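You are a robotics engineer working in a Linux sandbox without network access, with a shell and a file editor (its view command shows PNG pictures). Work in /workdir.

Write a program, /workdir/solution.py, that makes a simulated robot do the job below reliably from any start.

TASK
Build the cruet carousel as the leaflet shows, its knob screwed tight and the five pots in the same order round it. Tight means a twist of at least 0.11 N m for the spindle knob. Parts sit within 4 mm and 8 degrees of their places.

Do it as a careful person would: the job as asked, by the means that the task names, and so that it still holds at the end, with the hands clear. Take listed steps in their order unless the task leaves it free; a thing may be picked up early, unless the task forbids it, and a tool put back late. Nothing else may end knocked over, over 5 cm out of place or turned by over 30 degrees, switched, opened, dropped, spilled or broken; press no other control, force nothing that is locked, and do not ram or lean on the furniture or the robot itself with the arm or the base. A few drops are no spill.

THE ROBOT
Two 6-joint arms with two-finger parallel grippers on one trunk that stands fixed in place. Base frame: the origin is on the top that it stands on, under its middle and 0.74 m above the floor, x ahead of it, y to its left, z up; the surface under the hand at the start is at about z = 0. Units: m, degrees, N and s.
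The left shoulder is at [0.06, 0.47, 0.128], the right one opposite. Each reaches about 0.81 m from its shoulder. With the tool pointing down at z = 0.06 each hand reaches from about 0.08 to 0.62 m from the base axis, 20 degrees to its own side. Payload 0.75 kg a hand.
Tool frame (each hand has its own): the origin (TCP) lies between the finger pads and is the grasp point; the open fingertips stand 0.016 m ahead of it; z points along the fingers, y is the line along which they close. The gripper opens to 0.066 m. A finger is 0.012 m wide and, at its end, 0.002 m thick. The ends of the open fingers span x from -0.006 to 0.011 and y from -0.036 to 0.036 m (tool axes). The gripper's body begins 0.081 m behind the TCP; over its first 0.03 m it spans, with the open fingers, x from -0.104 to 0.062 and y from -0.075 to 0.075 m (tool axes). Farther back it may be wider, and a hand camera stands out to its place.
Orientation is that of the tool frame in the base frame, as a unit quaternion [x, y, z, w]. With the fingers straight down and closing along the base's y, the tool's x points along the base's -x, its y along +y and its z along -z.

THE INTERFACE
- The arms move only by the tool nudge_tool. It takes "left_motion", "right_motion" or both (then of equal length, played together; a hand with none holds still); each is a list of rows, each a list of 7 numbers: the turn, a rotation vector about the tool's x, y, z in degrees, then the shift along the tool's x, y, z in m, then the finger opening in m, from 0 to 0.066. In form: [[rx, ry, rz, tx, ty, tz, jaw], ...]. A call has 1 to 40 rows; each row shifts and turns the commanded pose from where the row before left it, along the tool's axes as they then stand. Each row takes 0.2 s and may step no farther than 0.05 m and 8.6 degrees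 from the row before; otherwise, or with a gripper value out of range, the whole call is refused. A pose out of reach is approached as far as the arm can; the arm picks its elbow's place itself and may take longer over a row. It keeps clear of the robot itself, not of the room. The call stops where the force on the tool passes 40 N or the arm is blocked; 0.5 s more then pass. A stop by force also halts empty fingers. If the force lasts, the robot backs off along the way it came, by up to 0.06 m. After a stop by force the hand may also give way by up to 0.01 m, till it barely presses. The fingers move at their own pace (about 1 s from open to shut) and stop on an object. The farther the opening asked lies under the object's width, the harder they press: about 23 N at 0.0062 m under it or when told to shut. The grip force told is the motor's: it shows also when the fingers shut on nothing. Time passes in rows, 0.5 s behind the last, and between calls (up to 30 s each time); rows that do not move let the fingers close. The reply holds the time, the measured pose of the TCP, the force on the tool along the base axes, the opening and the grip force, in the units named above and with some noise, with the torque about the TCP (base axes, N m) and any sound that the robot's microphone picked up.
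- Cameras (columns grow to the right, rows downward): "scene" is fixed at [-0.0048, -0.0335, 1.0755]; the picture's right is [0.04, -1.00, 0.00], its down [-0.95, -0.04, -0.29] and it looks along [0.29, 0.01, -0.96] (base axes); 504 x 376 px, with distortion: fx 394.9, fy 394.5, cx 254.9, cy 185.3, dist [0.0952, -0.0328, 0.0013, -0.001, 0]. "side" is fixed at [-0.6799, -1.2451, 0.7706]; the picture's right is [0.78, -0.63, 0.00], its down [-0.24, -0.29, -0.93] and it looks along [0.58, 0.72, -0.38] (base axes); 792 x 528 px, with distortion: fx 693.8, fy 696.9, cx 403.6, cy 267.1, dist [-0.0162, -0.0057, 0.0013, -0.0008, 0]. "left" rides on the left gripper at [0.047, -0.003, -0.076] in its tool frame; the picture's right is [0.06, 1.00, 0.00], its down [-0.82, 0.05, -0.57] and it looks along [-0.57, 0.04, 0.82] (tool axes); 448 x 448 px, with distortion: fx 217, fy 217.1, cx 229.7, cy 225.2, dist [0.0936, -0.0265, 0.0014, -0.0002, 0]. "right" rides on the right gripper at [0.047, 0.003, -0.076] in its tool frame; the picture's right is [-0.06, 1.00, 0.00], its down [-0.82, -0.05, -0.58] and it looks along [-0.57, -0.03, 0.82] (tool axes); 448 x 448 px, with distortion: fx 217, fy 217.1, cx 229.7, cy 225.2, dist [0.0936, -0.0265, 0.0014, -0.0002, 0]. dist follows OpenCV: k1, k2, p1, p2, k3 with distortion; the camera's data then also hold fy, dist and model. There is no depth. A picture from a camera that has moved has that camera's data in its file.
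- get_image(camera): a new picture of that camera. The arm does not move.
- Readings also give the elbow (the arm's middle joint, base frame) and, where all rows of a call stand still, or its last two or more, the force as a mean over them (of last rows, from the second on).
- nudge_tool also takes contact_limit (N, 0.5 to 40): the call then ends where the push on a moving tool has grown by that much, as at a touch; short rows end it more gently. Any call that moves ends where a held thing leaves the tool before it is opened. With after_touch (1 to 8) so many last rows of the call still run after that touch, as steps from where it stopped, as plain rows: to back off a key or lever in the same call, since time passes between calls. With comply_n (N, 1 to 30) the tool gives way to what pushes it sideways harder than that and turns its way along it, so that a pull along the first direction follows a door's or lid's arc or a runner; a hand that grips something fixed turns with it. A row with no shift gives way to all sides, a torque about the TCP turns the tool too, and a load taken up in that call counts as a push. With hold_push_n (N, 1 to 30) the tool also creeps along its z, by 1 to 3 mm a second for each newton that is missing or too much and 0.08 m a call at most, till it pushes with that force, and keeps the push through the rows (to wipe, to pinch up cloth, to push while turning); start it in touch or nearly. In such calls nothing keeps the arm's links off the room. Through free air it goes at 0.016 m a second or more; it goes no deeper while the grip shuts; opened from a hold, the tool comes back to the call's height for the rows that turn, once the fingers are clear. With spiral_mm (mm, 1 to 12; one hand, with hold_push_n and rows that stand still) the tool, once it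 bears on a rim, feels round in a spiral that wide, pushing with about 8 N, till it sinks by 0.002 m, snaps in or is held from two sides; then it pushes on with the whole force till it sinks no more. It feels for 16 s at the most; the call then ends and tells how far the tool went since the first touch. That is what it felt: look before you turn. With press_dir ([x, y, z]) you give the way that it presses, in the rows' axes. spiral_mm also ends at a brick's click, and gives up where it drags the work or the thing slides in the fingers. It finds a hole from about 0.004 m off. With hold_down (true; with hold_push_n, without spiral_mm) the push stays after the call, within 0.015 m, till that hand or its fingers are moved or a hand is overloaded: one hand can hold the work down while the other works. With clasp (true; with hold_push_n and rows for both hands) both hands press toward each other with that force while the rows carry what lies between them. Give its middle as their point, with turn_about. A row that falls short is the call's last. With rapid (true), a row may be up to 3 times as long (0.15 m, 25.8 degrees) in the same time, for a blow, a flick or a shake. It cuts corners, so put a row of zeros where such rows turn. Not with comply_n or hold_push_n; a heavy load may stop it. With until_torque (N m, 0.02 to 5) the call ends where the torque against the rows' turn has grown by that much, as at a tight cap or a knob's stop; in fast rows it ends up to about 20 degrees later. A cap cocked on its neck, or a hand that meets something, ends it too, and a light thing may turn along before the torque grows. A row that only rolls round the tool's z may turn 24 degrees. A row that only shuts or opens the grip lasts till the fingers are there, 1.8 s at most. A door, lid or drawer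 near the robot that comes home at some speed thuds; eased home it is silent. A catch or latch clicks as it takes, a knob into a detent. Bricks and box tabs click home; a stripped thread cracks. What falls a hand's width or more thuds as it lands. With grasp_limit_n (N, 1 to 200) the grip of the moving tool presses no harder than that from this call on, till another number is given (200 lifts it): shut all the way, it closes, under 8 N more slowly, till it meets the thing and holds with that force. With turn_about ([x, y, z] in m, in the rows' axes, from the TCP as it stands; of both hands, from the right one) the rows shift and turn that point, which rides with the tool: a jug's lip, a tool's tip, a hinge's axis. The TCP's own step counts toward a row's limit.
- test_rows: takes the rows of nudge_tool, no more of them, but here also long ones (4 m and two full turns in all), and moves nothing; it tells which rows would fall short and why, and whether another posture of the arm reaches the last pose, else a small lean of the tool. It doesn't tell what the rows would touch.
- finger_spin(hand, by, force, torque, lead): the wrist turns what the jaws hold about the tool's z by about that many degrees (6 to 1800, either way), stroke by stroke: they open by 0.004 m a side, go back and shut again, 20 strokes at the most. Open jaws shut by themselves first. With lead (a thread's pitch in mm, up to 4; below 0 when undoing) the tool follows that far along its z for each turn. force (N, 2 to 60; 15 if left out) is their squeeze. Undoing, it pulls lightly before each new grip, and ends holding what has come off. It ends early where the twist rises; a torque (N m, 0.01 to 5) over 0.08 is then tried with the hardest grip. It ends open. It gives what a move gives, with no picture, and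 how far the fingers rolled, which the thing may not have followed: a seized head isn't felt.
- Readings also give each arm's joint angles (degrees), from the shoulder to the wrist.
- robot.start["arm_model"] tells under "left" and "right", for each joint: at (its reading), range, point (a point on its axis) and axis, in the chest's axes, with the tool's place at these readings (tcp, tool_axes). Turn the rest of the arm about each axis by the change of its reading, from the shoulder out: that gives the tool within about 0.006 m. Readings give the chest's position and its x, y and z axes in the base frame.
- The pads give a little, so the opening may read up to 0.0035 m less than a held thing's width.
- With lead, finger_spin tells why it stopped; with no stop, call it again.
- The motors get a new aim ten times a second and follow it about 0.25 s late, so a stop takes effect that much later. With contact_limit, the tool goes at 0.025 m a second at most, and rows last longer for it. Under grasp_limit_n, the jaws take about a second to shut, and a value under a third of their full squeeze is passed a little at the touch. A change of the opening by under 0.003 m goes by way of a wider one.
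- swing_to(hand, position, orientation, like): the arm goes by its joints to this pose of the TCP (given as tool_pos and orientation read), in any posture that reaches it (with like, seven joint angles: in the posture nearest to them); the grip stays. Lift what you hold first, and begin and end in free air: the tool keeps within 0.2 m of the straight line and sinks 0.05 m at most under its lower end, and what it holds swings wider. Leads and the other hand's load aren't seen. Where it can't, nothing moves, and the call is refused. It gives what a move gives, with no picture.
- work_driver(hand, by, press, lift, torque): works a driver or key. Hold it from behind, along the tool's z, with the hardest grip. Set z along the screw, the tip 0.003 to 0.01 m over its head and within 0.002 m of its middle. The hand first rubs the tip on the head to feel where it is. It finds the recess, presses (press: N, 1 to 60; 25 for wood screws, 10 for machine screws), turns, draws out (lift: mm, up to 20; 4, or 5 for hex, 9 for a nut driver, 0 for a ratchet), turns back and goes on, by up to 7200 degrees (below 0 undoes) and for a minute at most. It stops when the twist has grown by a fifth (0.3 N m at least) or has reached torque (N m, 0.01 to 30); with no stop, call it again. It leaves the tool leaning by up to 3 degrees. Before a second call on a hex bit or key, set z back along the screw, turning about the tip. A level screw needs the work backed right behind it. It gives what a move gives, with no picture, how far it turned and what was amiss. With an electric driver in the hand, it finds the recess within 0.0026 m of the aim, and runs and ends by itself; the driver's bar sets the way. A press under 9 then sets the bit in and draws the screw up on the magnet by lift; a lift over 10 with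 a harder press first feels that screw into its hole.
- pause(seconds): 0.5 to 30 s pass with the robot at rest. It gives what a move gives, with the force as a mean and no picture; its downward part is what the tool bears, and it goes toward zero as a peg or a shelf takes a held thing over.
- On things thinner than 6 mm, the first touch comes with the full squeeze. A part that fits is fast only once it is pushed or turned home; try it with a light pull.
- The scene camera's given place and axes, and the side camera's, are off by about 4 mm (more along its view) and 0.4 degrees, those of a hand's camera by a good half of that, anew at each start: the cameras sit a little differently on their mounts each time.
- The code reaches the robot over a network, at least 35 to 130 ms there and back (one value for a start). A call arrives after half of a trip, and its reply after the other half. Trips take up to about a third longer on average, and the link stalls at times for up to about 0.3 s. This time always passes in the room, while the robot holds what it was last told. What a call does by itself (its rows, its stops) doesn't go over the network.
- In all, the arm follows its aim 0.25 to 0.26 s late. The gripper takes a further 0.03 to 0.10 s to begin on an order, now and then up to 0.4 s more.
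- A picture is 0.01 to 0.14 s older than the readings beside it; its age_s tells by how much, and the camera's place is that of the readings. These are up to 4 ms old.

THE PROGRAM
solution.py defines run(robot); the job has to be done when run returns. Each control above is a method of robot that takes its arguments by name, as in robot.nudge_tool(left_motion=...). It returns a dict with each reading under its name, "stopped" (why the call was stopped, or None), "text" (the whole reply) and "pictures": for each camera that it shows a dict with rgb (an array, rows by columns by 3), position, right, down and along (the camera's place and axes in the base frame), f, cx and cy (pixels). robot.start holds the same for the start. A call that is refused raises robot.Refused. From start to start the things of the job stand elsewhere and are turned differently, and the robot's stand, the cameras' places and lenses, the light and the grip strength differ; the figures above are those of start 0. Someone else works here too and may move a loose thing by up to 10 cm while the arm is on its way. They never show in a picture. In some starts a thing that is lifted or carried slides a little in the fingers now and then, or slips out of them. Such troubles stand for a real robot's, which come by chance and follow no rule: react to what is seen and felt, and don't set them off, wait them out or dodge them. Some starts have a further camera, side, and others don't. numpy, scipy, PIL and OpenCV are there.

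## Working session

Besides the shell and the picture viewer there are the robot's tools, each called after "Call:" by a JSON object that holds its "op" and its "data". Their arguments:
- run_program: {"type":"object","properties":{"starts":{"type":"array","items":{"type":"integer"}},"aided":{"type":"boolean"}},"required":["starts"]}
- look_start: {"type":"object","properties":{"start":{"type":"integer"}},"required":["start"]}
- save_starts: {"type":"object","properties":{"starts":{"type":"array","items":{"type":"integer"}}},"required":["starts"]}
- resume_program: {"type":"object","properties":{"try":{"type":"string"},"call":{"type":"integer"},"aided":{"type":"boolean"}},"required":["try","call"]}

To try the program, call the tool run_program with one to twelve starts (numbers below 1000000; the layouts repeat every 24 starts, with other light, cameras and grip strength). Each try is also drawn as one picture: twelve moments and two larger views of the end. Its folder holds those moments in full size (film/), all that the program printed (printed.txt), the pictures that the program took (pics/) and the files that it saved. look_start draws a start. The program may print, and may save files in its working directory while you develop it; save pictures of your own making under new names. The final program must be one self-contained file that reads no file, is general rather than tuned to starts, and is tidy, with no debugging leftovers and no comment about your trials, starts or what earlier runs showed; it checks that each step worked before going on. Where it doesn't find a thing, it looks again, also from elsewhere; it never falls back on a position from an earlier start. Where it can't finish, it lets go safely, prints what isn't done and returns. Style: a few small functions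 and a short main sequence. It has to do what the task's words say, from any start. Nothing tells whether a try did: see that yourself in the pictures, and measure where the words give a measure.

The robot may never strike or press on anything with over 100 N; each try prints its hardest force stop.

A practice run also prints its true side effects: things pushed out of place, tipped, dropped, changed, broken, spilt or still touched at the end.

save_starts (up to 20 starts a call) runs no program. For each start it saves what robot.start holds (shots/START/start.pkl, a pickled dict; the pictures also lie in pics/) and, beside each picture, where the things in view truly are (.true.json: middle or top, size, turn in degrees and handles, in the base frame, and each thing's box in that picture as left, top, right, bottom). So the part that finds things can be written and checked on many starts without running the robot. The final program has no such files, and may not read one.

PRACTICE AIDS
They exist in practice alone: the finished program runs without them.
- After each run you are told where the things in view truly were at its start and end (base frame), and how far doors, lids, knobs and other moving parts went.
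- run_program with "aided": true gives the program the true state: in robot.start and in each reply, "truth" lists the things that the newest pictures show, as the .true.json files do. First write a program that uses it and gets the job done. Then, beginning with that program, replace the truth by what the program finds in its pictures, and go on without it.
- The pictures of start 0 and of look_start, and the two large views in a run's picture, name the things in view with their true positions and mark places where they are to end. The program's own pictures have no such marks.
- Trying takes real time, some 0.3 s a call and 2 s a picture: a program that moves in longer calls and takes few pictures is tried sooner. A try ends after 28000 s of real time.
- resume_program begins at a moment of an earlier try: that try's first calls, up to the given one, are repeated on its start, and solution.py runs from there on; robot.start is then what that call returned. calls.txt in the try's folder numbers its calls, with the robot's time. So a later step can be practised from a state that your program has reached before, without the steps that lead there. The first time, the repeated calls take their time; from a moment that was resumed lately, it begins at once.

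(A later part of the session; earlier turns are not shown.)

```bash
cd /workdir && cat src/a_geom.py src/b_parts.py src/c_arm.py
```

```text
"""Builds the cruet carousel: six rollers, the platter, the knob, five pots and the lid.

Poses are 4 x 4 matrices in the base frame, lengths are in m unless a table says mm.
Every part is round; its own z is its axis.
"""
from copy import copy
from dataclasses import dataclass, replace
from functools import cached_property
from itertools import product

import cv2
import numpy as np
from scipy.ndimage import gaussian_filter1d, map_coordinates
from scipy.optimize import least_squares
from scipy.spatial.transform import Rotation

MM, DEG = 1e-3, np.pi / 180
X, Y, Z = range(3)
UP = np.array([0.0, 0.0, 1.0])
inv, norm = np.linalg.inv, np.linalg.norm


class Failed(Exception):
    """A step did not work; the text tells why."""


# ---------------------------------------------------------------- geometry

def shift(x=0.0, y=0.0, z=0.0):
    x, y, z = np.broadcast_arrays(x, y, z)
    pose = np.tile(np.eye(4), x.shape + (1, 1))
    pose[..., :3, 3] = np.stack([x, y, z], -1)
    return pose


def rot(axis, angle):
    pose = np.tile(np.eye(4), np.shape(angle) + (1, 1))
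    i, j = (axis + 1) % 3, (axis + 2) % 3
    pose[..., i, i] = pose[..., j, j] = np.cos(angle)
    pose[..., j, i], pose[..., i, j] = np.sin(angle), -np.sin(angle)
    return pose


def moved(pose, change):
    """The pose turned about its own origin by change[:3] and shifted by change[3:]."""
    change = np.asarray(change, float)
    out = np.array(np.broadcast_to(pose, np.broadcast_shapes(pose.shape, change.shape[:-1] + (4, 4))))
    out[..., :3, :3] = Rotation.from_rotvec(change[..., :3]).as_matrix() @ pose[..., :3, :3]
    out[..., :3, 3] += change[..., 3:]
    return out


def difference(a, b):
    """The change that moves pose b to pose a."""
    turn = Rotation.from_matrix(a[..., :3, :3] @ b[..., :3, :3].swapaxes(-1, -2)).as_rotvec()
    return np.concatenate([turn, a[..., :3, 3] - b[..., :3, 3]], -1)


def turn_between(a, b):
    """The least rotation vector that takes direction a to direction b."""
    axis = np.cross(a, b)
    sine = norm(axis, axis=-1, keepdims=True)
    return axis / np.maximum(sine, 1e-9) * np.arctan2(sine, np.sum(a * b, -1, keepdims=True))


def apply(pose, points):
    return points @ pose[..., :3, :3].swapaxes(-1, -2) + pose[..., None, :3, 3]


def around(count):
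    return np.arange(count) * 2 * np.pi / count


def heading(pose, axis=X):
    return np.arctan2(pose[1, axis], pose[0, axis])


def level(pose, height):
    return shift(*pose[:2, 3], height) @ rot(Z, heading(pose))


def apart(a, b):
    """Level distance between two poses."""
    return norm(a[..., :2, 3] - b[..., :2, 3], axis=-1)


# ---------------------------------------------------------------- the arms' kinematics

SHOULDER = {'left': (0.06, 0.47, 0.128), 'right': (0.06, -0.47, 0.128)}
READING_SIGN = {'left': np.array([-1, 1, 1, -1, 1, -1]), 'right': np.ones(6)}
RISE, CRANK, FOREARM, HAND = 0.3, 0.06, 0.3, 0.2
UPPER_ARM, STRAIGHT = np.hypot(RISE, CRANK), np.arctan2(CRANK, RISE)
JOINT_MIN = np.array([-165, -95, 30, -150, 15, -165]) * DEG
JOINT_MAX = np.array([165, 65, 168, 150, 120, 165]) * DEG
DOWN = rot(Y, np.pi)


def links(shoulder, q):
    """The frames of the upper arm, the forearm and the tool."""
    q = np.moveaxis(q, -1, 0)
    upper = shift(*shoulder) @ rot(Z, q[0]) @ rot(Y, q[1])
    fore = upper @ shift(CRANK, 0, RISE) @ rot(Y, q[2])
    tool = fore @ shift(z=FOREARM) @ rot(Z, q[3]) @ rot(Y, q[4]) @ rot(Z, q[5]) @ shift(z=HAND)
    return upper, fore, tool


def tool_at(shoulder, q):
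    return links(shoulder, q)[2]


def joints_for(shoulder, tool, stretch=False):
    """Joint angles for tool poses, NaN where out of reach; with stretch, as far as the arm goes."""
    wrist = tool[..., :3, 3] - HAND * tool[..., :3, Z] - shoulder
    cosine = (np.sum(wrist ** 2, -1) - UPPER_ARM ** 2 - FOREARM ** 2) / (2 * UPPER_ARM * FOREARM)
    bend = np.arccos(np.clip(cosine, -1, np.cos(JOINT_MIN[2] - STRAIGHT + 1e-3) if stretch else 1))
    waist = np.arctan2(wrist[..., Y], wrist[..., X])
    pitch = (np.arctan2(norm(wrist[..., :2], axis=-1), wrist[..., Z])
             - np.arctan2(FOREARM * np.sin(bend), UPPER_ARM + FOREARM * np.cos(bend)))
    m = rot(Y, -pitch - bend) @ rot(Z, -waist) @ tool
    q = np.stack([waist, pitch - STRAIGHT, bend + STRAIGHT, np.arctan2(m[..., 1, 2], m[..., 0, 2]),
                  np.arccos(np.clip(m[..., 2, 2], -1, 1)), np.arctan2(m[..., 2, 1], -m[..., 2, 0])], -1)
    return np.where(in_range(q)[..., None], q, np.nan)


def in_range(q):
    return np.all((q >= JOINT_MIN) & (q <= JOINT_MAX), -1)


def levers(q):
    """How far the arm reaches out beyond each joint: a measure of the weight that the joint bears."""
    q = np.moveaxis(q, -1, 0)
    hand = HAND * (np.sin(q[1] + q[2]) * np.cos(q[4]) + np.cos(q[1] + q[2]) * np.sin(q[4]) * np.cos(q[3]))
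    fore = FOREARM * np.sin(q[1] + q[2]) + 0.4 * hand
    sideways = HAND * np.sin(q[1] + q[2]) * np.sin(q[4]) * np.sin(q[3])
    return np.stack([0 * hand, UPPER_ARM * np.sin(q[1] + STRAIGHT) + 0.6 * fore, fore, -sideways, hand, 0 * hand], -1)


# ---------------------------------------------------------------- the things (sizes in mm)

def drum(radius, low, high, x=0, y=0):
    """A solid: its pose and its half length, half width, corner radius and half height."""
    return shift(x * MM, y * MM, (low + high) / 2 * MM), np.array([0, 0, radius, (high - low) / 2]) * MM


def block(length, width, low, high, x=0, y=0):
    return (shift(x * MM, y * MM, (low + high) / 2 * MM),
            np.array([length / 2, width / 2, 0, (high - low) / 2]) * MM)


def corners(solid):
    """Points that span the solid."""
    pose, (length, width, radius, half) = solid
    x, y = np.cos(around(16) + 0.1), np.sin(around(16) + 0.1)
    rim = np.c_[radius * x + length * np.sign(x), radius * y + width * np.sign(y), 0 * x]
    return apply(pose, np.vstack([rim - half * UP, rim + half * UP]))


def placed(pose, solids):
    return [(pose @ own, size) for own, size in solids]


FORK_RADIUS, AXLE_HEIGHT, RING_RADIUS, PLATTER_HEIGHT, STUD_HEIGHT, LID_HEIGHT = 74.35, 31.7, 75.0, 43.7, 97.4, 39.0
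CRADLES = [(x, y + side) for x in (-45, -115) for y in (-80, 0, 80) for side in (-10, 10)]
TRAY = [block(330, 280, -20, 5), block(330, 6, 0, 12, 0, 137), block(330, 6, 0, 12, 0, -137),
        block(6, 280, 0, 12, 162, 0), block(6, 280, 0, 12, -162, 0)]
CRUET = [drum(23, 0, 60), drum(18, 60, 68), drum(14, 68, 86), drum(25, 77, 86)]
SHAKER = [drum(23, 0, 53), drum(20, 53, 64)]
SOLIDS = {
    'base': [drum(100, -20, 17.6), drum(6, 0, 102)] + [
        solid for angle in around(6) for solid in placed(rot(Z, angle), [block(25.5, 14.6, 0, 39.2, FORK_RADIUS)])],
    'roller': [drum(12, -5.5, 5.5), drum(2.5, -15, 15)],
    'platter': [drum(110, 0, 12), drum(16, 0, 46)],
    'knob': [drum(11, 0, 14), drum(15, 14, 28)],
    'vinegar': CRUET, 'soy': CRUET, 'pepper': SHAKER, 'salt': SHAKER,
    'chilli': [drum(23, 0, 46)],
    'lid': [drum(23.5, 0, 12), drum(7.5, 12, 28)],
    'roller tray': TRAY + [block(14.6, 5.4, 0, 26, x, y) for x, y in CRADLES],
    'platter tray': TRAY,
    'leaflet': placed(rot(Y, 28 * DEG), [block(200, 420, -30, 310, 100)]),
}
POLE = drum(50, 0, 40, -5), drum(36, 0, 130, -5), *placed(shift(-0.01, 0, 0.12) @ rot(Y, -19 * DEG), [drum(24, 0, 700)])
MOUNTS = [solid for x, y, _ in SHOULDER.values()
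          for solid in placed(shift(x, y), [drum(104, -20, 22), drum(68, 0, 165), block(140, 130, 0, 80, -130)])]
POTS = ('vinegar', 'soy', 'salt', 'pepper', 'chilli')      # clockwise from above, as in the leaflet
WEIGHT = {'platter': 1.5, **dict.fromkeys(POTS, 0.6)}       # roughly, against one another
WHEEL_TURNS = (90, 80, 100, 70, 110, 60, 120, 50, 130)
LEANS = (0, 10, -10, 20, -20, 30, -30, 40, -40, 50, -50)

# Where a part is gripped: height on its axis, width there, how far ahead of the TCP that point lies,
# the opening before the grip, and the angles between the fingers and the part's axis.
GRIPS = {
    'roller': (0, 24, 8, 38, WHEEL_TURNS),
    'platter': (32, 32, 2, 60, (0, 10, 20, 30)),
    'knob': (21, 30, 3, 50, (0,)),
    'vinegar': (43, 46, 2, 66, LEANS), 'soy': (43, 46, 2, 66, LEANS),
    'salt': (40, 46, 2, 66, LEANS), 'pepper': (40, 46, 2, 66, LEANS),
    'chilli': (34, 46, 5, 66, LEANS),
    'lid': (23, 15, 9, 40, LEANS[:7]),
}


@dataclass(eq=False)
class Thing:
    kind: str
    pose: np.ndarray
    seat: 'Seat' = None
    sightings: int = 1
    troubles: int = 0

    @property
    def fitted(self):
        return self.seat is not None

    @property
    def middle(self):
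        return self.solids[0][0][:3, 3]

    @property
    def solids(self):
        return placed(self.pose, SOLIDS[self.kind])


@dataclass(eq=False)
class Grip:
    """The tool's pose in the part's frame, the part's width there and the opening to come with."""
    pose: np.ndarray
    width: float
    opening: float
    cost: float
    drops: tuple = (0,)     # how many mm above its seat the part may be let go


def grips_of(kind):
    height, width, depth, opening, angles = GRIPS[kind]
    pads = shift(0 if kind == 'knob' else -3 * MM, 0, -depth * MM)      # the knob lies on the wrist's axis
    grips = [Grip(shift(z=height * MM) @ rot(Y, -angle * DEG) @ DOWN @ pads, width * MM, opening * MM,
                  abs(angle - angles[0]) / 20) for angle in angles]
    if kind == 'roller':    # in a tight place: by the wheel's faces, the fingertips just above the axle
        grips.append(Grip(rot(X, np.pi / 2) @ shift(-5.5 * MM, 0, -19 * MM), 11 * MM, 22 * MM, 2.0, (0, 6)))
    return grips


def surface_points(solids):
    """Points on the rims and the underside of round solids."""
    points = []
    for pose, (_, _, radius, half) in solids:
        for r, z in product(np.arange(radius, 0, -0.015), np.linspace(-half, half, 2 + int(half / 0.015))):
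            angles = around(max(8, int(r * 2 * np.pi / 0.012)))
            points.append(apply(pose, np.stack([r * np.cos(angles), r * np.sin(angles), z + 0 * angles], 1)))
    return np.vstack(points)


# The robot as balls (x, y, z, radius): a finger from its inner face, the hand in the tool's frame, the links.
FINGER = np.array([(x, r, z, r) for z, r, xs in [
    (14.5, 1.5, (3, 6, 9)), (11, 2, (2, 5.5, 9)), (6.5, 3, (0, 4, 8.5)), (0, 4.5, (-2, 3, 8)), (-9, 6, (-5, 1, 7.5)),
    (-20, 8, (-9, -1, 7)), (-32, 10, (-13, -1, 11)), (-44, 11, (-17, -1, 15)), (-57, 11, (-21, -1, 18))]
    for x in xs]) * MM
BODY = np.array([(x, y, -84, 17) for x in (-14, 14) for y in range(-60, 61, 15)]
                + [(38, 0, -82, 13), (52, 0, -82, 13)]
                + [(x, y, -112, 25) for x in (-45, -68, -92) for y in (-13, 13)]
                + [(-10, 0, z, 42) for z in (-130, -165, -200)]) * MM
UPPER_BALLS = np.array([(0, 0, z, 40) for z in (170, 210, 250, 295)] + [(60, 0, 300, 45)]) * MM
FORE_BALLS = np.array([(0, 0, z, 42) for z in range(50, 300, 45)]) * MM


def robot_balls(shoulder, q, opening, load=np.zeros((0, 3))):
    """Centres and radii of the balls that cover the arm; load holds points in the tool's frame."""
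    finger = FINGER + (0, opening / 2, 0, 0)
    hand = np.vstack([finger, finger * (1, -1, 1, 1), BODY, np.c_[load, np.zeros(len(load))]])
    groups = UPPER_BALLS, FORE_BALLS, hand
    centres = [apply(frame, balls[:, :3]) for frame, balls in zip(links(shoulder, q), groups)]
    return np.concatenate(centres, -2), np.vstack(groups)[:, 3]


def distance(solid, points):
    """How far the points lie outside the solid (below 0: inside)."""
    pose, (length, width, radius, height) = solid
    x, y, z = np.moveaxis(np.abs((points - pose[:3, 3]) @ pose[:3, :3]) - (length, width, height), -1, 0)
    flat = np.hypot(np.maximum(x, 0), np.maximum(y, 0)) + np.minimum(np.maximum(x, y), 0) - radius
    return np.hypot(np.maximum(flat, 0), np.maximum(z, 0)) + np.minimum(np.maximum(flat, z), 0)


def clearance(centres, radii, solids, enough=0.025):
    """The least gap between the solids and each set of balls, up to the given gap."""
    order = np.resize(np.arange(len(radii)), (-(-len(radii) // 9), 9))       # boxes of nine balls are tested first
    centres, radii = centres[:, order], radii[order]
    low, high = (centres - radii[..., None]).min(2) - enough, (centres + radii[..., None]).max(2) + enough
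    lowest, highest, gap = low.min((0, 1)), high.max((0, 1)), np.full(low.shape[:2], enough)
    for pose, size in solids:
        extent = np.abs(pose[:3, :3]) @ (size[0] + size[2], size[1] + size[2], size[3])
        least, most = pose[:3, 3] - extent, pose[:3, 3] + extent
        if np.all(lowest < most) and np.all(highest > least):
            i, j = np.nonzero(np.all((low < most) & (high > least), 2))
            if len(i):
                gap[i, j] = np.minimum(gap[i, j], (distance((pose, size), centres[i, j]) - radii[j]).min(1))
    return gap.min(1)


# ---------------------------------------------------------------- moving an arm

# A soft joint comes to rest beside its aim by a + b * lever + way * (c + d * |lever|) + e * lever degrees, where way
# is the sign of its last motion and e stands for the load. These are first guesses; each move refines them.
LAG = np.array([[0, 0, -0.17, 0, 0], [0.45, 2.5, -0.42, -1.7, 0], [0.15, 0, -0.55, 0, 0],
                [0, 0, -0.18, 0, 0], [0.15, 0, -0.25, 0, 0], [0, 0, -0.25, 0, 0]]) * DEG
LAG_DOUBT = np.array([[0.05, 0, 0.08, 0, 0], [0.3, 1.2, 0.2, 0.8, 1.5], [0.3, 1.0, 0.2, 0.5, 1.5],
                      [0.1, 0.5, 0.1, 0, 1.5], [0.15, 1.0, 0.1, 0, 1.5], [0.1, 0, 0.1, 0, 0]]) * DEG
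LAG_SCATTER = np.array([0.07, 0.2, 0.3, 0.15, 0.25, 0.2]) * DEG
# What the readings may be off by: six joint angles, the sag of shoulder and elbow, the camera's mount, the shoulder's place.
ERROR_DOUBT = np.r_[np.array([2.5] * 6 + [1.0] * 2 + [0.3] * 3) * DEG, np.array([2, 2, 2, 12, 9, 1.5]) * MM]
WIDE = 0.066
PARKED = np.array([0, -22, 75, 0, 105, 0]) * DEG


def lag_terms(q, way):
    lever = levers(q)
    return np.stack([np.ones_like(lever), lever, way, way * np.abs(lever), lever], -1)


def true_joints(q, errors):
    return q + errors[:6] + levers(q) * np.r_[0, errors[6:8], 0, 0, 0]


class Arm:
    """One arm, with what is known of its readings' errors and of its joints' friction."""

    def __init__(self, robot, side):
        self.robot, self.side = robot, side
        self.errors, self.sightings = np.zeros(len(ERROR_DOUBT)), []
        self.lag, self.lag_doubt = LAG.copy(), LAG_DOUBT[:, None] ** 2 * np.eye(5)
        self.way, self.jaw = np.zeros(6), WIDE
        self.carry(None)
        self.take(robot.start)
        self.lose_aim()
        self.mount = inv(tool_at(SHOULDER[side], self.read)) @ camera_pose(robot.start['pictures'][side])

    def take(self, reply):
        """Notes the readings; the rounded joint angles are refined by the tool's position."""
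        q = np.array(reply[self.side + '_joint angles'])[[0, 1, 3, 4, 5, 6]] * READING_SIGN[self.side] * DEG
        places = tool_at(SHOULDER[self.side], q + np.vstack([np.zeros(6), 1e-5 * np.eye(6)]))[:, :3, 3]
        slope = (places[1:] - places[0]).T / 1e-5
        miss = reply[self.side + '_tool_pos'] - places[0]
        self.read = q + slope.T @ np.linalg.solve(slope @ slope.T + 0.01 * np.eye(3), miss)
        self.width, self.reply = reply[self.side + '_grip_width'], reply

    @property
    def shoulder(self):
        return SHOULDER[self.side] + self.errors[14:]

    @property
    def q(self):
        return true_joints(self.read, self.errors)

    @property
    def tool(self):
        return tool_at(self.shoulder, self.q)

    @property
    def load(self):
        """Points on the held part, in the tool's frame."""
        return apply(self.in_hand, surface_points(SOLIDS[self.held.kind])) if self.held else np.zeros((0, 3))

    def lose_aim(self):
        """After a stop the commanded pose is only roughly known."""
        self.aim, self.aim_known = self.read.copy(), False
        self.way, self.turned_at = np.zeros(6), self.read.copy()

    def expected_lag(self, q):
        return np.sum(self.lag * lag_terms(q, self.way), 1)

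    def restore_aim(self):
        """In free air: commands the present pose anew, so that rows start from a known pose."""
        if not self.aim_known:
            self.lose_aim()
            self.aim = self.read - self.expected_lag(self.read)
            pose = tool_at(SHOULDER[self.side], self.aim)
            self.take(self.robot.swing_to(hand=self.side, position=pose[:3, 3].tolist(),
                                          orientation=Rotation.from_matrix(pose[:3, :3]).as_quat().tolist()))
            self.aim_known = True

    def nudge(self, rows, **options):
        self.take(self.robot.nudge_tool(**{self.side + '_motion': np.asarray(rows).tolist()}, **options))
        return self.reply

    def aims_along(self, path):
        """The joint aims that carry the soft joints along the path. A joint that hardly moves keeps its present lag."""
        aims, farthest = [], self.read
        surplus = self.read - self.aim - self.expected_lag(self.read)
        for q in 2 * path - self.errors[:6] - true_joints(path - self.errors[:6], self.errors):
            turns = ((q - farthest) * self.way <= 0) & (np.abs(q - farthest) > LAG_SCATTER / 2)
            self.way = np.where(turns, np.sign(q - farthest), self.way)
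            self.turned_at = np.where(turns, farthest, self.turned_at)
            farthest = np.where((q - farthest) * self.way > 0, q, farthest)
            surplus = np.where(turns, 0, surplus)
            aims.append(q - self.expected_lag(q) - surplus * np.exp(-np.abs(q - self.read) / (0.6 * DEG)))
        return aims

    def rows_through(self, aims):
        poses = [tool_at(self.shoulder, self.aim)]
        for a, b in zip([self.aim] + aims, aims):
            change = difference(tool_at(self.shoulder, b), poses[-1])
            count = int(max(norm(change[:3]) / (8.2 * DEG), norm(change[3:]) / 0.047)) + 1
            poses += list(tool_at(self.shoulder, np.linspace(a, b, count + 1)[1:]))
        steps = inv(poses[:-1]) @ poses[1:]
        return np.c_[Rotation.from_matrix(steps[:, :3, :3]).as_rotvec(degrees=True), steps[:, :3, 3],
                     np.full(len(steps), self.jaw)]

    def relax(self):
        """Puts the aim in the middle of the joints' friction, so that the tool stays where it is when the wrist shakes it."""
        self.lose_aim()
        self.restore_aim()

    def follow(self, path, touching=False, **options):
        """Moves through the joint angles of the path, one row for each."""
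        aims = self.aims_along(np.reshape(path, (-1, 6)))
        rows = self.rows_through(aims)
        for first in range(0, len(rows), 40):
            reply = self.nudge(rows[first:first + 40], **options)
            if reply['stopped'] or 'out of reach' in reply['text']:
                self.lose_aim()
                raise Failed(f"the {self.side} arm was stopped: {reply['stopped'] or 'out of reach'}")
        self.aim = aims[-1]
        if self.aim_known and not touching:
            self.learn_lag()

    def learn_lag(self):
        """One Kalman step for the lag of each joint that has run some way."""
        terms, misses = lag_terms(self.read, self.way), self.read - self.aim - self.expected_lag(self.read)
        for j in np.flatnonzero((self.read - self.turned_at) * self.way > 0.7 * DEG):
            doubt = self.lag_doubt[j] + np.diag(LAG_DOUBT[j] ** 2) / 200
            gain = doubt @ terms[j] / (terms[j] @ doubt @ terms[j] + LAG_SCATTER[j] ** 2)
            self.lag[j] += gain * misses[j]
            self.lag_doubt[j] = doubt - np.outer(gain, terms[j] @ doubt)

    def carry(self, thing, in_hand=None):
        """Notes a new load, or none; its share of the lag is learnt afresh."""
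        self.held, self.in_hand = thing, in_hand
        self.lag[:, 4] = self.lag_doubt[:, 4] = self.lag_doubt[:, :, 4] = 0
        if thing:
            self.lag_doubt[:, 4, 4] = (LAG_DOUBT[:, 4] * WEIGHT.get(thing.kind, 0)) ** 2

    def set_jaw(self, opening):
        self.jaw = opening
        self.nudge([[0] * 6 + [opening]])

    def roll(self, angle, step, **options):
        """Turns the wrist alone, in rows of at most the given step."""
        count = int(abs(angle) / step) + 1
        reply = self.nudge([[0, 0, angle / count / DEG, 0, 0, 0, self.jaw]] * count, **options)
        self.aim[5] += angle
        if reply['stopped']:
            self.lose_aim()
        return reply

    def press(self, force, **options):
        """Lets the tool creep straight down till it pushes with the force."""
        self.nudge([[0] * 6 + [self.jaw]] * 2, hold_push_n=force, press_dir=(-self.tool[Z, :3]).tolist(), **options)
        self.lose_aim()

    def line(self, goal, step=0.012):
        """Joint angles along the straight way from here to the goal pose, ending gently."""
        change = difference(goal, self.tool)
        count = int(max(norm(change[3:]), 0.1 * norm(change[:3])) / step) + 2
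        share = 1 - np.linspace(1, 0, count + 1)[1:, None] ** 1.5
        path = joints_for(self.shoulder, moved(self.tool, share * change), stretch=True)
        if np.isnan(path).any():
            raise Failed(f'the {self.side} arm does not reach')
        return path

    def trim(self, goal, within):
        """Takes out what is left of the level offset from the goal, by the waist and the wrist alone."""
        light = np.eye(6)[[0, 3, 4]]
        for _ in range(3):
            miss = (goal - self.tool)[:2, 3]
            if norm(miss) < within:
                break
            slope = (tool_at(self.shoulder, self.q + 1e-5 * light) - self.tool)[:, :2, 3].T / 1e-5
            self.follow(self.q + 0.8 * np.linalg.pinv(slope) @ miss @ light, touching=True)
```

```bash
cd /workdir && cat src/d_plan.py
```

```text
# ---------------------------------------------------------------- planning

TALLEST = 0.105         # no loose thing stands higher
JOINT_PACE = np.array([0.5, 0.5, 0.35, 0.2, 0.25, 0.12])       # rough tool travel for a radian of each joint


@dataclass(eq=False)
class Seat:
    """A place for a part, in the frame of the thing that holds it (None: the table)."""
    holder: Thing
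    local: np.ndarray
    cost: float = 0.0

    @property
    def pose(self):
        return self.holder.pose @ self.local if self.holder else self.local


@dataclass(eq=False)
class Choice:
    """One way to take a part to a seat; pick is the tool's pose at the part."""
    thing: Thing
    arm: Arm
    grip: Grip
    pick: np.ndarray
    seat: Seat
    cost: float


class World:
    """The arms and the things, as last seen."""

    def __init__(self, robot):
        self.robot, self.things = robot, []
        self.arms = [Arm(robot, side) for side in SHOULDER]
        self.corner = np.array([0.71, 0.555])       # of the table, far left; till it is seen, the nearest it can be
        self.chance = np.random.default_rng(0)
        self.screwed, self.tight = 0.0, False       # how far the knob has been turned, and whether that is enough

    @property
    def clock(self):
        return max(arm.reply['t'] for arm in self.arms)

    @property
    def stand(self):
        """The robot's fixed parts, which lie off their places by as much as the scene camera errs."""
        return placed(shift(*np.mean([arm.errors[14:16] for arm in self.arms], 0) * (0.7, 0.95)), list(POLE) + MOUNTS)

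    def all(self, *kinds):
        return [thing for thing in self.things if thing.kind in kinds]

    def one(self, kind):
        if not self.all(kind):
            raise Failed(f'the {kind} was not found')
        return self.all(kind)[0]

    def loose(self, *kinds):
        return [thing for thing in self.all(*kinds) if not thing.fitted and all(thing is not arm.held for arm in self.arms)]

    def fitted(self, kind):
        return next((thing for thing in self.all(kind) if thing.fitted), None)

    @property
    def holders(self):
        """The base and the loose platter, or the platter alone once it covers the base."""
        return [self.fitted('platter')] if self.fitted('platter') else [self.one('base'), self.one('platter')]

    def wanted(self, kind):
        """How many parts of that kind are still to be fitted."""
        return (6 if kind == 'roller' else 1) - sum(thing.fitted for thing in self.all(kind))

    def missing(self, kinds):
        return [kind for kind in kinds if len(self.loose(kind)) < self.wanted(kind)]

    def record(self, seen):
        """Notes a sighting, as a new thing or as one known near there."""
        for thing in self.loose(seen.kind):
            if norm(thing.middle - seen.middle) < 0.018:
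                thing.pose, thing.sightings = seen.pose, thing.sightings + 1
                return thing
        self.things.insert(0, seen)
        return seen

    def move(self, holder, pose):
        """Gives the thing a new pose; what is fitted to it goes along."""
        change, holder.pose = pose @ inv(holder.pose), pose
        for thing in self.things:
            if thing.fitted and thing.seat.holder is holder:
                self.move(thing, change @ thing.pose)

    def slide(self, holder, pose):
        """As move, but what the thing is fitted to is shifted along."""
        if holder.fitted:
            self.move(holder.seat.holder, shift(*(pose - holder.pose)[:2, 3]) @ holder.seat.holder.pose)
        self.move(holder, pose)

    def nearest_arm(self, place):
        return min(self.arms, key=lambda arm: norm(arm.shoulder - place))

    def other(self, arm):
        return self.arms[arm is self.arms[0]]

    def solids(self, *but):
        """What stands in the way. Walls rise behind the table's far and left edges."""
        held = [arm.held for arm in self.arms]
        far, left = self.corner / MM + 110
        room = [block(4000, 4000, -100, 0), block(200, 4000, 0, 2000, far), block(4000, 200, 0, 2000, 0, left)]
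        return room + self.stand + [solid for thing in self.things
                                    if thing not in but and thing not in held for solid in thing.solids]

    def gaps(self, arm, q, opening, load=np.zeros((0, 3)), but=()):
        """The arm's clearance in each posture; far below 0 for those out of reach."""
        gap, good = np.full(len(q), -1.0), in_range(q)
        if good.any():
            gap[good] = clearance(*robot_balls(arm.shoulder, q[good], opening, load), self.solids(*but))
        return gap


def strain(q):
    """A cost for postures near the end of a joint's range."""
    slack = np.minimum(q - JOINT_MIN, JOINT_MAX - q) / DEG
    return np.nan_to_num(np.sum(np.clip(1 - slack / 20, 0, 1) ** 2, -1) * 2, nan=np.inf)


def travel_between(a, b):
    return norm((a - b) * JOINT_PACE, axis=-1)


def legs_through(arm, waypoints):
    """Dense joint angles through the waypoints. A held part keeps its axis as level as it is at the ends."""
    legs = [np.linspace(a, b, int(travel_between(a, b) / 0.008) + 2) for a, b in zip(waypoints, waypoints[1:])]
    if arm.held and arm.held.kind != 'roller':
        for i, leg in enumerate(legs):
            tools = tool_at(arm.shoulder, leg)
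            axes = (tools @ arm.in_hand)[:, :3, Z]
            if min(axes[0, Z], axes[-1, Z]) > 0.95:
                wanted = np.linspace(axes[0], axes[-1], len(leg))
                wrists = moved(tools @ shift(z=-HAND), np.c_[turn_between(axes, wanted), np.zeros((len(leg), 3))])
                legs[i] = joints_for(arm.shoulder, wrists @ shift(z=HAND))
    return legs


def is_clear(world, arm, legs, margin):
    """Whether the way keeps the margin and passes over all that may stand unseen; both may shrink toward its ends."""
    path = np.vstack(legs)
    steps = travel_between(path[1:], path[:-1])
    if not np.all(steps < 0.04):
        return False
    centres, radii = robot_balls(arm.shoulder, path, max(arm.width, arm.jaw), arm.load)
    tools, lowest = tool_at(arm.shoulder, path), (centres[..., Z] - radii).min(1)
    if np.any(lowest < np.minimum(np.minimum(*(lowest[i] + apart(tools, tools[i]) - 0.025 for i in (0, -1))), TALLEST)):
        return False
    gap = clearance(centres, radii, world.solids())
    run = np.r_[0, np.cumsum(steps)]
    needed = np.minimum(min(gap[0], 0.01) + 0.15 * run, min(gap[-1], 0.01) + 0.15 * (run[-1] - run)) - 1.5 * MM
    return np.all(gap >= np.minimum(needed, margin))


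def ways_between(world, arm, start, goal):
    """Waypoints to try: none, then ever higher ones over both ends, then random detours."""
    def raised(q, height, outward):
        step = height * np.r_[outward * np.cos(q[0]), outward * np.sin(q[0]), 1]
        return joints_for(arm.shoulder, shift(*step) @ tool_at(arm.shoulder, q), stretch=True)

    heights, chance = (0, 0.03, 0.06, 0.1, 0.15, 0.22), world.chance
    for pair, outward in product(sorted(product(heights, heights), key=sum), (0, 0.8)):
        yield [raised(q, height, outward) for q, height in zip((start, goal), pair) if height]
    for _ in range(120):
        a, b = (raised(q, chance.uniform(0.02, 0.18), chance.uniform(-0.6, 1.1)) for q in (start, goal))
        via = a + (b - a) * chance.uniform(0.2, 0.8) + chance.normal(size=6) * (15, 12, 15, 0, 0, 0) * DEG
        via[4] += np.sum((a + b)[[1, 2, 4]]) / 2 - np.sum(via[[1, 2, 4]])
        if arm.held and in_range(via):
            pose = tool_at(arm.shoulder, via)
            axes = (tool_at(arm.shoulder, np.array([via, b])) @ arm.in_hand)[:, :3, Z]
            via = joints_for(arm.shoulder, moved(pose, np.r_[turn_between(*axes) * (axes[1, Z] > 0.95), 0, 0, 0]), True)
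        yield [a, via, b]


def route(world, arm, start, goal):
    """The legs of a free way from one posture to another."""
    for margin in (0.02, 0.01):
        for way in ways_between(world, arm, start, goal):
            if not np.isnan(way).any():
                legs = legs_through(arm, [start] + way + [goal])
                if is_clear(world, arm, legs, margin):
                    return legs
    raise Failed(f'no free way for the {arm.side} arm')


def paced(shoulder, leg, stride):
    """Picks from a dense leg one posture for each row, so that the tool starts and stops gently."""
    tools = tool_at(shoulder, leg)
    change = difference(tools[1:], tools[:-1])
    run = np.r_[0, np.cumsum(np.maximum(norm(change[:, 3:], axis=1), norm(change[:, :3], axis=1) * stride / (7.5 * DEG)))]
    count = int(np.ceil(run[-1] / stride)) + 1
    strides = np.minimum(1, 0.5 * np.minimum(np.arange(count) + 1, count - np.arange(count)))
    stops = np.cumsum(strides) / strides.sum() * run[-1]
    return np.stack([np.interp(stops, run, angles) for angles in leg.T], 1)


def travel(world, arm, goal, lead_in=np.zeros((0, 6))):
    """Takes the arm to the goal posture by a free way, after the given first rows."""
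    legs = route(world, arm, lead_in[-1] if len(lead_in) else arm.q, goal)
    if not len(lead_in):
        arm.restore_aim()
    stride = 0.03 if arm.held and arm.held.kind != 'roller' else 0.042
    arm.follow(np.vstack([lead_in] + [paced(arm.shoulder, leg, stride) for leg in legs]))


def park(world, arm):
    if travel_between(arm.q, PARKED) > 0.1:
        travel(world, arm, PARKED)


def viewpoint(world, arm, target, range_, near, slant):
    """The free posture nearest to the given one from which the hand's camera sees the target, if asked at a slant."""
    target = np.asarray(target, float)
    bearing = np.arctan2(*(target - arm.shoulder)[[Y, X]])
    lean, roll, far = map(np.array, zip(*product(np.arange(-30, 61, 10), np.arange(-150, 151, 15), (1, 1.15, 1.4))))
    sight = arm.mount[:3, 3] + range_ * far[:, None] * (-np.sin(8 * DEG), 0, np.cos(8 * DEG))
    tools = shift(*target) @ rot(Z, bearing) @ rot(Y, -lean * DEG) @ DOWN @ rot(Z, roll * DEG) @ shift(*-sight.T)
    q = joints_for(arm.shoulder, tools)
    steepness = np.arccos(np.clip(-np.sum(tools[:, Z, :3] * (-np.sin(8 * DEG), 0, np.cos(8 * DEG)), 1), -1, 1))
    cost = np.abs(lean) / 60 if slant is None else np.abs(steepness - slant) / (6 * DEG)
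    cost += travel_between(q, near) * 10 + strain(q) + 3 * (far - 1)
    cost += 80 * np.clip(TALLEST + 0.015 - tools[:, Z, 3], 0, None)
    best = np.argsort(cost)[:120]
    best = best[world.gaps(arm, q[best], WIDE) > 0.02]
    if not len(best):
        raise Failed(f'the {arm.side} arm has no view of the place')
    return q[best[0]]


# ---------------------------------------------------------------- choosing a grip

HOVER = {'roller': 0.023, 'platter': 0.068, 'knob': 0.011, 'lid': 0.016}
BACK_OFF = 0.055
AWKWARD = 12            # a cost above which other ways are tried


def hover_height(kind):
    return HOVER.get(kind, 0.018)


def turned_poses(kind, pose):
    """All poses in which the round part looks the same."""
    poses = pose @ rot(Z, around(48 if kind == 'roller' else 24))
    return np.vstack([poses, poses @ DOWN]) if kind == 'roller' else poses


def stand_costs(world, arm, thing, grip, tools, opening, but):
    """What it costs to have the tool at these poses, to lift it from there and to back off from there."""
    cost, good = np.full(len(tools), np.inf), np.flatnonzero(tools[:, Z, Z] < -0.5)
    q = joints_for(arm.shoulder, tools[good])
    above = joints_for(arm.shoulder, shift(z=hover_height(thing.kind)) @ tools[good])
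    good, q, above = (a[in_range(q) & in_range(above)] for a in (good, q, above))
    gap = np.minimum(world.gaps(arm, q, opening, but=but), world.gaps(arm, above, grip.width, but=but))
    for back in (0.3, 0.6, 1):
        behind = joints_for(arm.shoulder, tools[good] @ shift(z=-back * BACK_OFF), stretch=True)
        gap = np.minimum(gap, world.gaps(arm, behind, opening, but=but))
    lean = np.arccos(np.clip(-tools[good, Z, Z], -1, 1))
    tight = np.where(gap > 0.5 * MM, 12 * np.exp(-gap / (2 * MM)) + np.exp(-gap / (8 * MM)), np.inf)
    cost[good] = tight + strain(q) + strain(above) + (lean / (25 * DEG)) ** 2 + 0.2 * np.abs(q[:, 5])
    return cost


def best_put(world, arm, thing, grip, seats, near=None):
    """The cheapest way to hold the gripped thing in one of the seats, or just above: cost, seat and the tool's pose."""
    ends = np.array([turned_poses(thing.kind, seat.pose) for seat in seats])
    tools = ends.reshape(-1, 4, 4) @ grip.pose
    outward = (ends - world.one('base').pose)[..., :2, 3].reshape(-1, 2)
    camera_outside = np.sum(tools[:, :2, X] * outward, 1).clip(-0.07, 0.07) / 0.07
    cost = np.repeat([seat.cost for seat in seats], ends.shape[1]) + camera_outside
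    if near is not None:
        cost += np.minimum(norm(difference(tools, near)[:, :3], axis=1) / (5 * DEG), 4)
    but, best = [thing] + [world.one('base')] * (thing.kind == 'platter'), (np.inf, seats[0], tools[0])
    for drop in grip.drops:
        if best[0] > cost.min() + 3 + drop:
            raised = shift(z=drop * MM) @ tools
            total = cost + drop + stand_costs(world, arm, thing, grip, raised, grip.width + 0.008, but)
            i = np.argmin(total)
            best = min(best, (total[i], seats[i // ends.shape[1]], raised[i]), key=lambda entry: entry[0])
    return best


def choices(world, thing, seats, arms=None):
    """Ways to take the thing to one of the seats, the best first."""
    found, poses = [], turned_poses(thing.kind, thing.pose)
    for arm, grip in product(arms or world.arms, grips_of(thing.kind)):
        picks = poses @ grip.pose
        costs = stand_costs(world, arm, thing, grip, picks, grip.opening, [thing])
        if np.isfinite(costs).any():
            costs += thing.troubles * world.chance.uniform(0, 1.5, len(costs))
            cost, seat, _ = best_put(world, arm, thing, grip, seats)
            if np.isfinite(cost):
                found.append(Choice(thing, arm, grip, picks[np.argmin(costs)], seat, grip.cost + costs.min() + cost))
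    return sorted(found, key=lambda choice: choice.cost)


def free_spots(world, thing, count=4):
    """Seats on the bare table, near its middle and well away from everything else."""
    hub = world.one('base').pose[:3, 3]
    spots = np.array([(x, y, 0.012) for x in np.arange(0.07, 0.52, 0.02) for y in np.arange(-0.2, 0.46, 0.02)])
    room = np.min([distance(solid, spots) for solid in world.solids(thing)[1:]], 0)
    cost = 20 * np.abs(spots[:, Y]) + 8 * spots[:, X] + 100 * np.clip(0.075 - room, 0, None)
    cost[(room < 0.035) | (norm(spots - hub, axis=1) < 0.145)] = np.inf
    seats = []
    while len(seats) < count and np.isfinite(cost).any():
        spot = spots[np.argmin(cost)]
        seats.append(Seat(None, shift(*spot[:2]), cost.min() / 2))
        cost[norm(spots - spot, axis=1) < 0.06] = np.inf
    if thing.kind == 'roller':
        lying = shift(z=12 * MM) @ rot(Z, around(6) / 2) @ rot(Y, np.pi / 2)
        return [Seat(None, seat.local @ pose, seat.cost) for seat in seats for pose in lying]
    return seats


def by_relay(world, thing, seats):
    """The best first leg of a way that sets the thing down on the table and grips it anew; its cost is that of both."""
    start, found = thing.pose, []
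    for spot in free_spots(world, thing, 2 if thing.kind == 'roller' else 4):
        for first in choices(world, thing, [spot])[:1]:
            thing.pose = spot.pose
            for second in choices(world, thing, seats)[:1]:
                first.cost += second.cost
                found.append(first)
            thing.pose = start
    return sorted(found, key=lambda choice: choice.cost)


def ways_for(world, thing, seats):
    """Ways to the seats, the best first: straight there or, if that is awkward, by way of the table."""
    found = choices(world, thing, seats)
    if not found or found[0].cost - found[0].seat.cost > AWKWARD:
        found = sorted(found + by_relay(world, thing, seats), key=lambda choice: choice.cost)
    return found


def next_move(world, thing, seats):
    """The move that brings the thing nearer to its seat; it may be that of a loose neighbour which is in the way."""
    found = ways_for(world, thing, seats)
    if not found or found[0].cost - found[0].seat.cost > AWKWARD:
        everything = world.things
        loose = [other for other in world.all(*GRIPS) if not other.fitted and other is not thing]
        world.things = [other for other in everything if other not in loose]
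        freed = ways_for(world, thing, seats)
        world.things = everything
        if freed and (not found or freed[0].cost < found[0].cost - 6):
            arm, stands = freed[0].arm, freed[0].pick @ shift(z=-BACK_OFF * np.linspace(0, 1, 4))
            balls = robot_balls(arm.shoulder, joints_for(arm.shoulder, stands, stretch=True), freed[0].grip.opening)
            gap, other = min(((clearance(*balls, other.solids).min(), other) for other in loose), key=lambda pair: pair[0])
            if gap < 4 * MM:
                found = choices(world, other, free_spots(world, other))[:1] + found
    if not found:
        raise Failed(f'no grip on the {thing.kind} is free')
    return found[0]


def fork_seats(base):
    seat = shift(FORK_RADIUS * MM, 0, AXLE_HEIGHT * MM) @ rot(Y, np.pi / 2)
    return [Seat(base, rot(Z, angle) @ seat) for angle in around(6)]


def ring_seats(platter):
    """The five rings, clockwise from above."""
    return [Seat(platter, rot(Z, -angle) @ shift(RING_RADIUS * MM, 0, 6 * MM)) for angle in around(5)]
```

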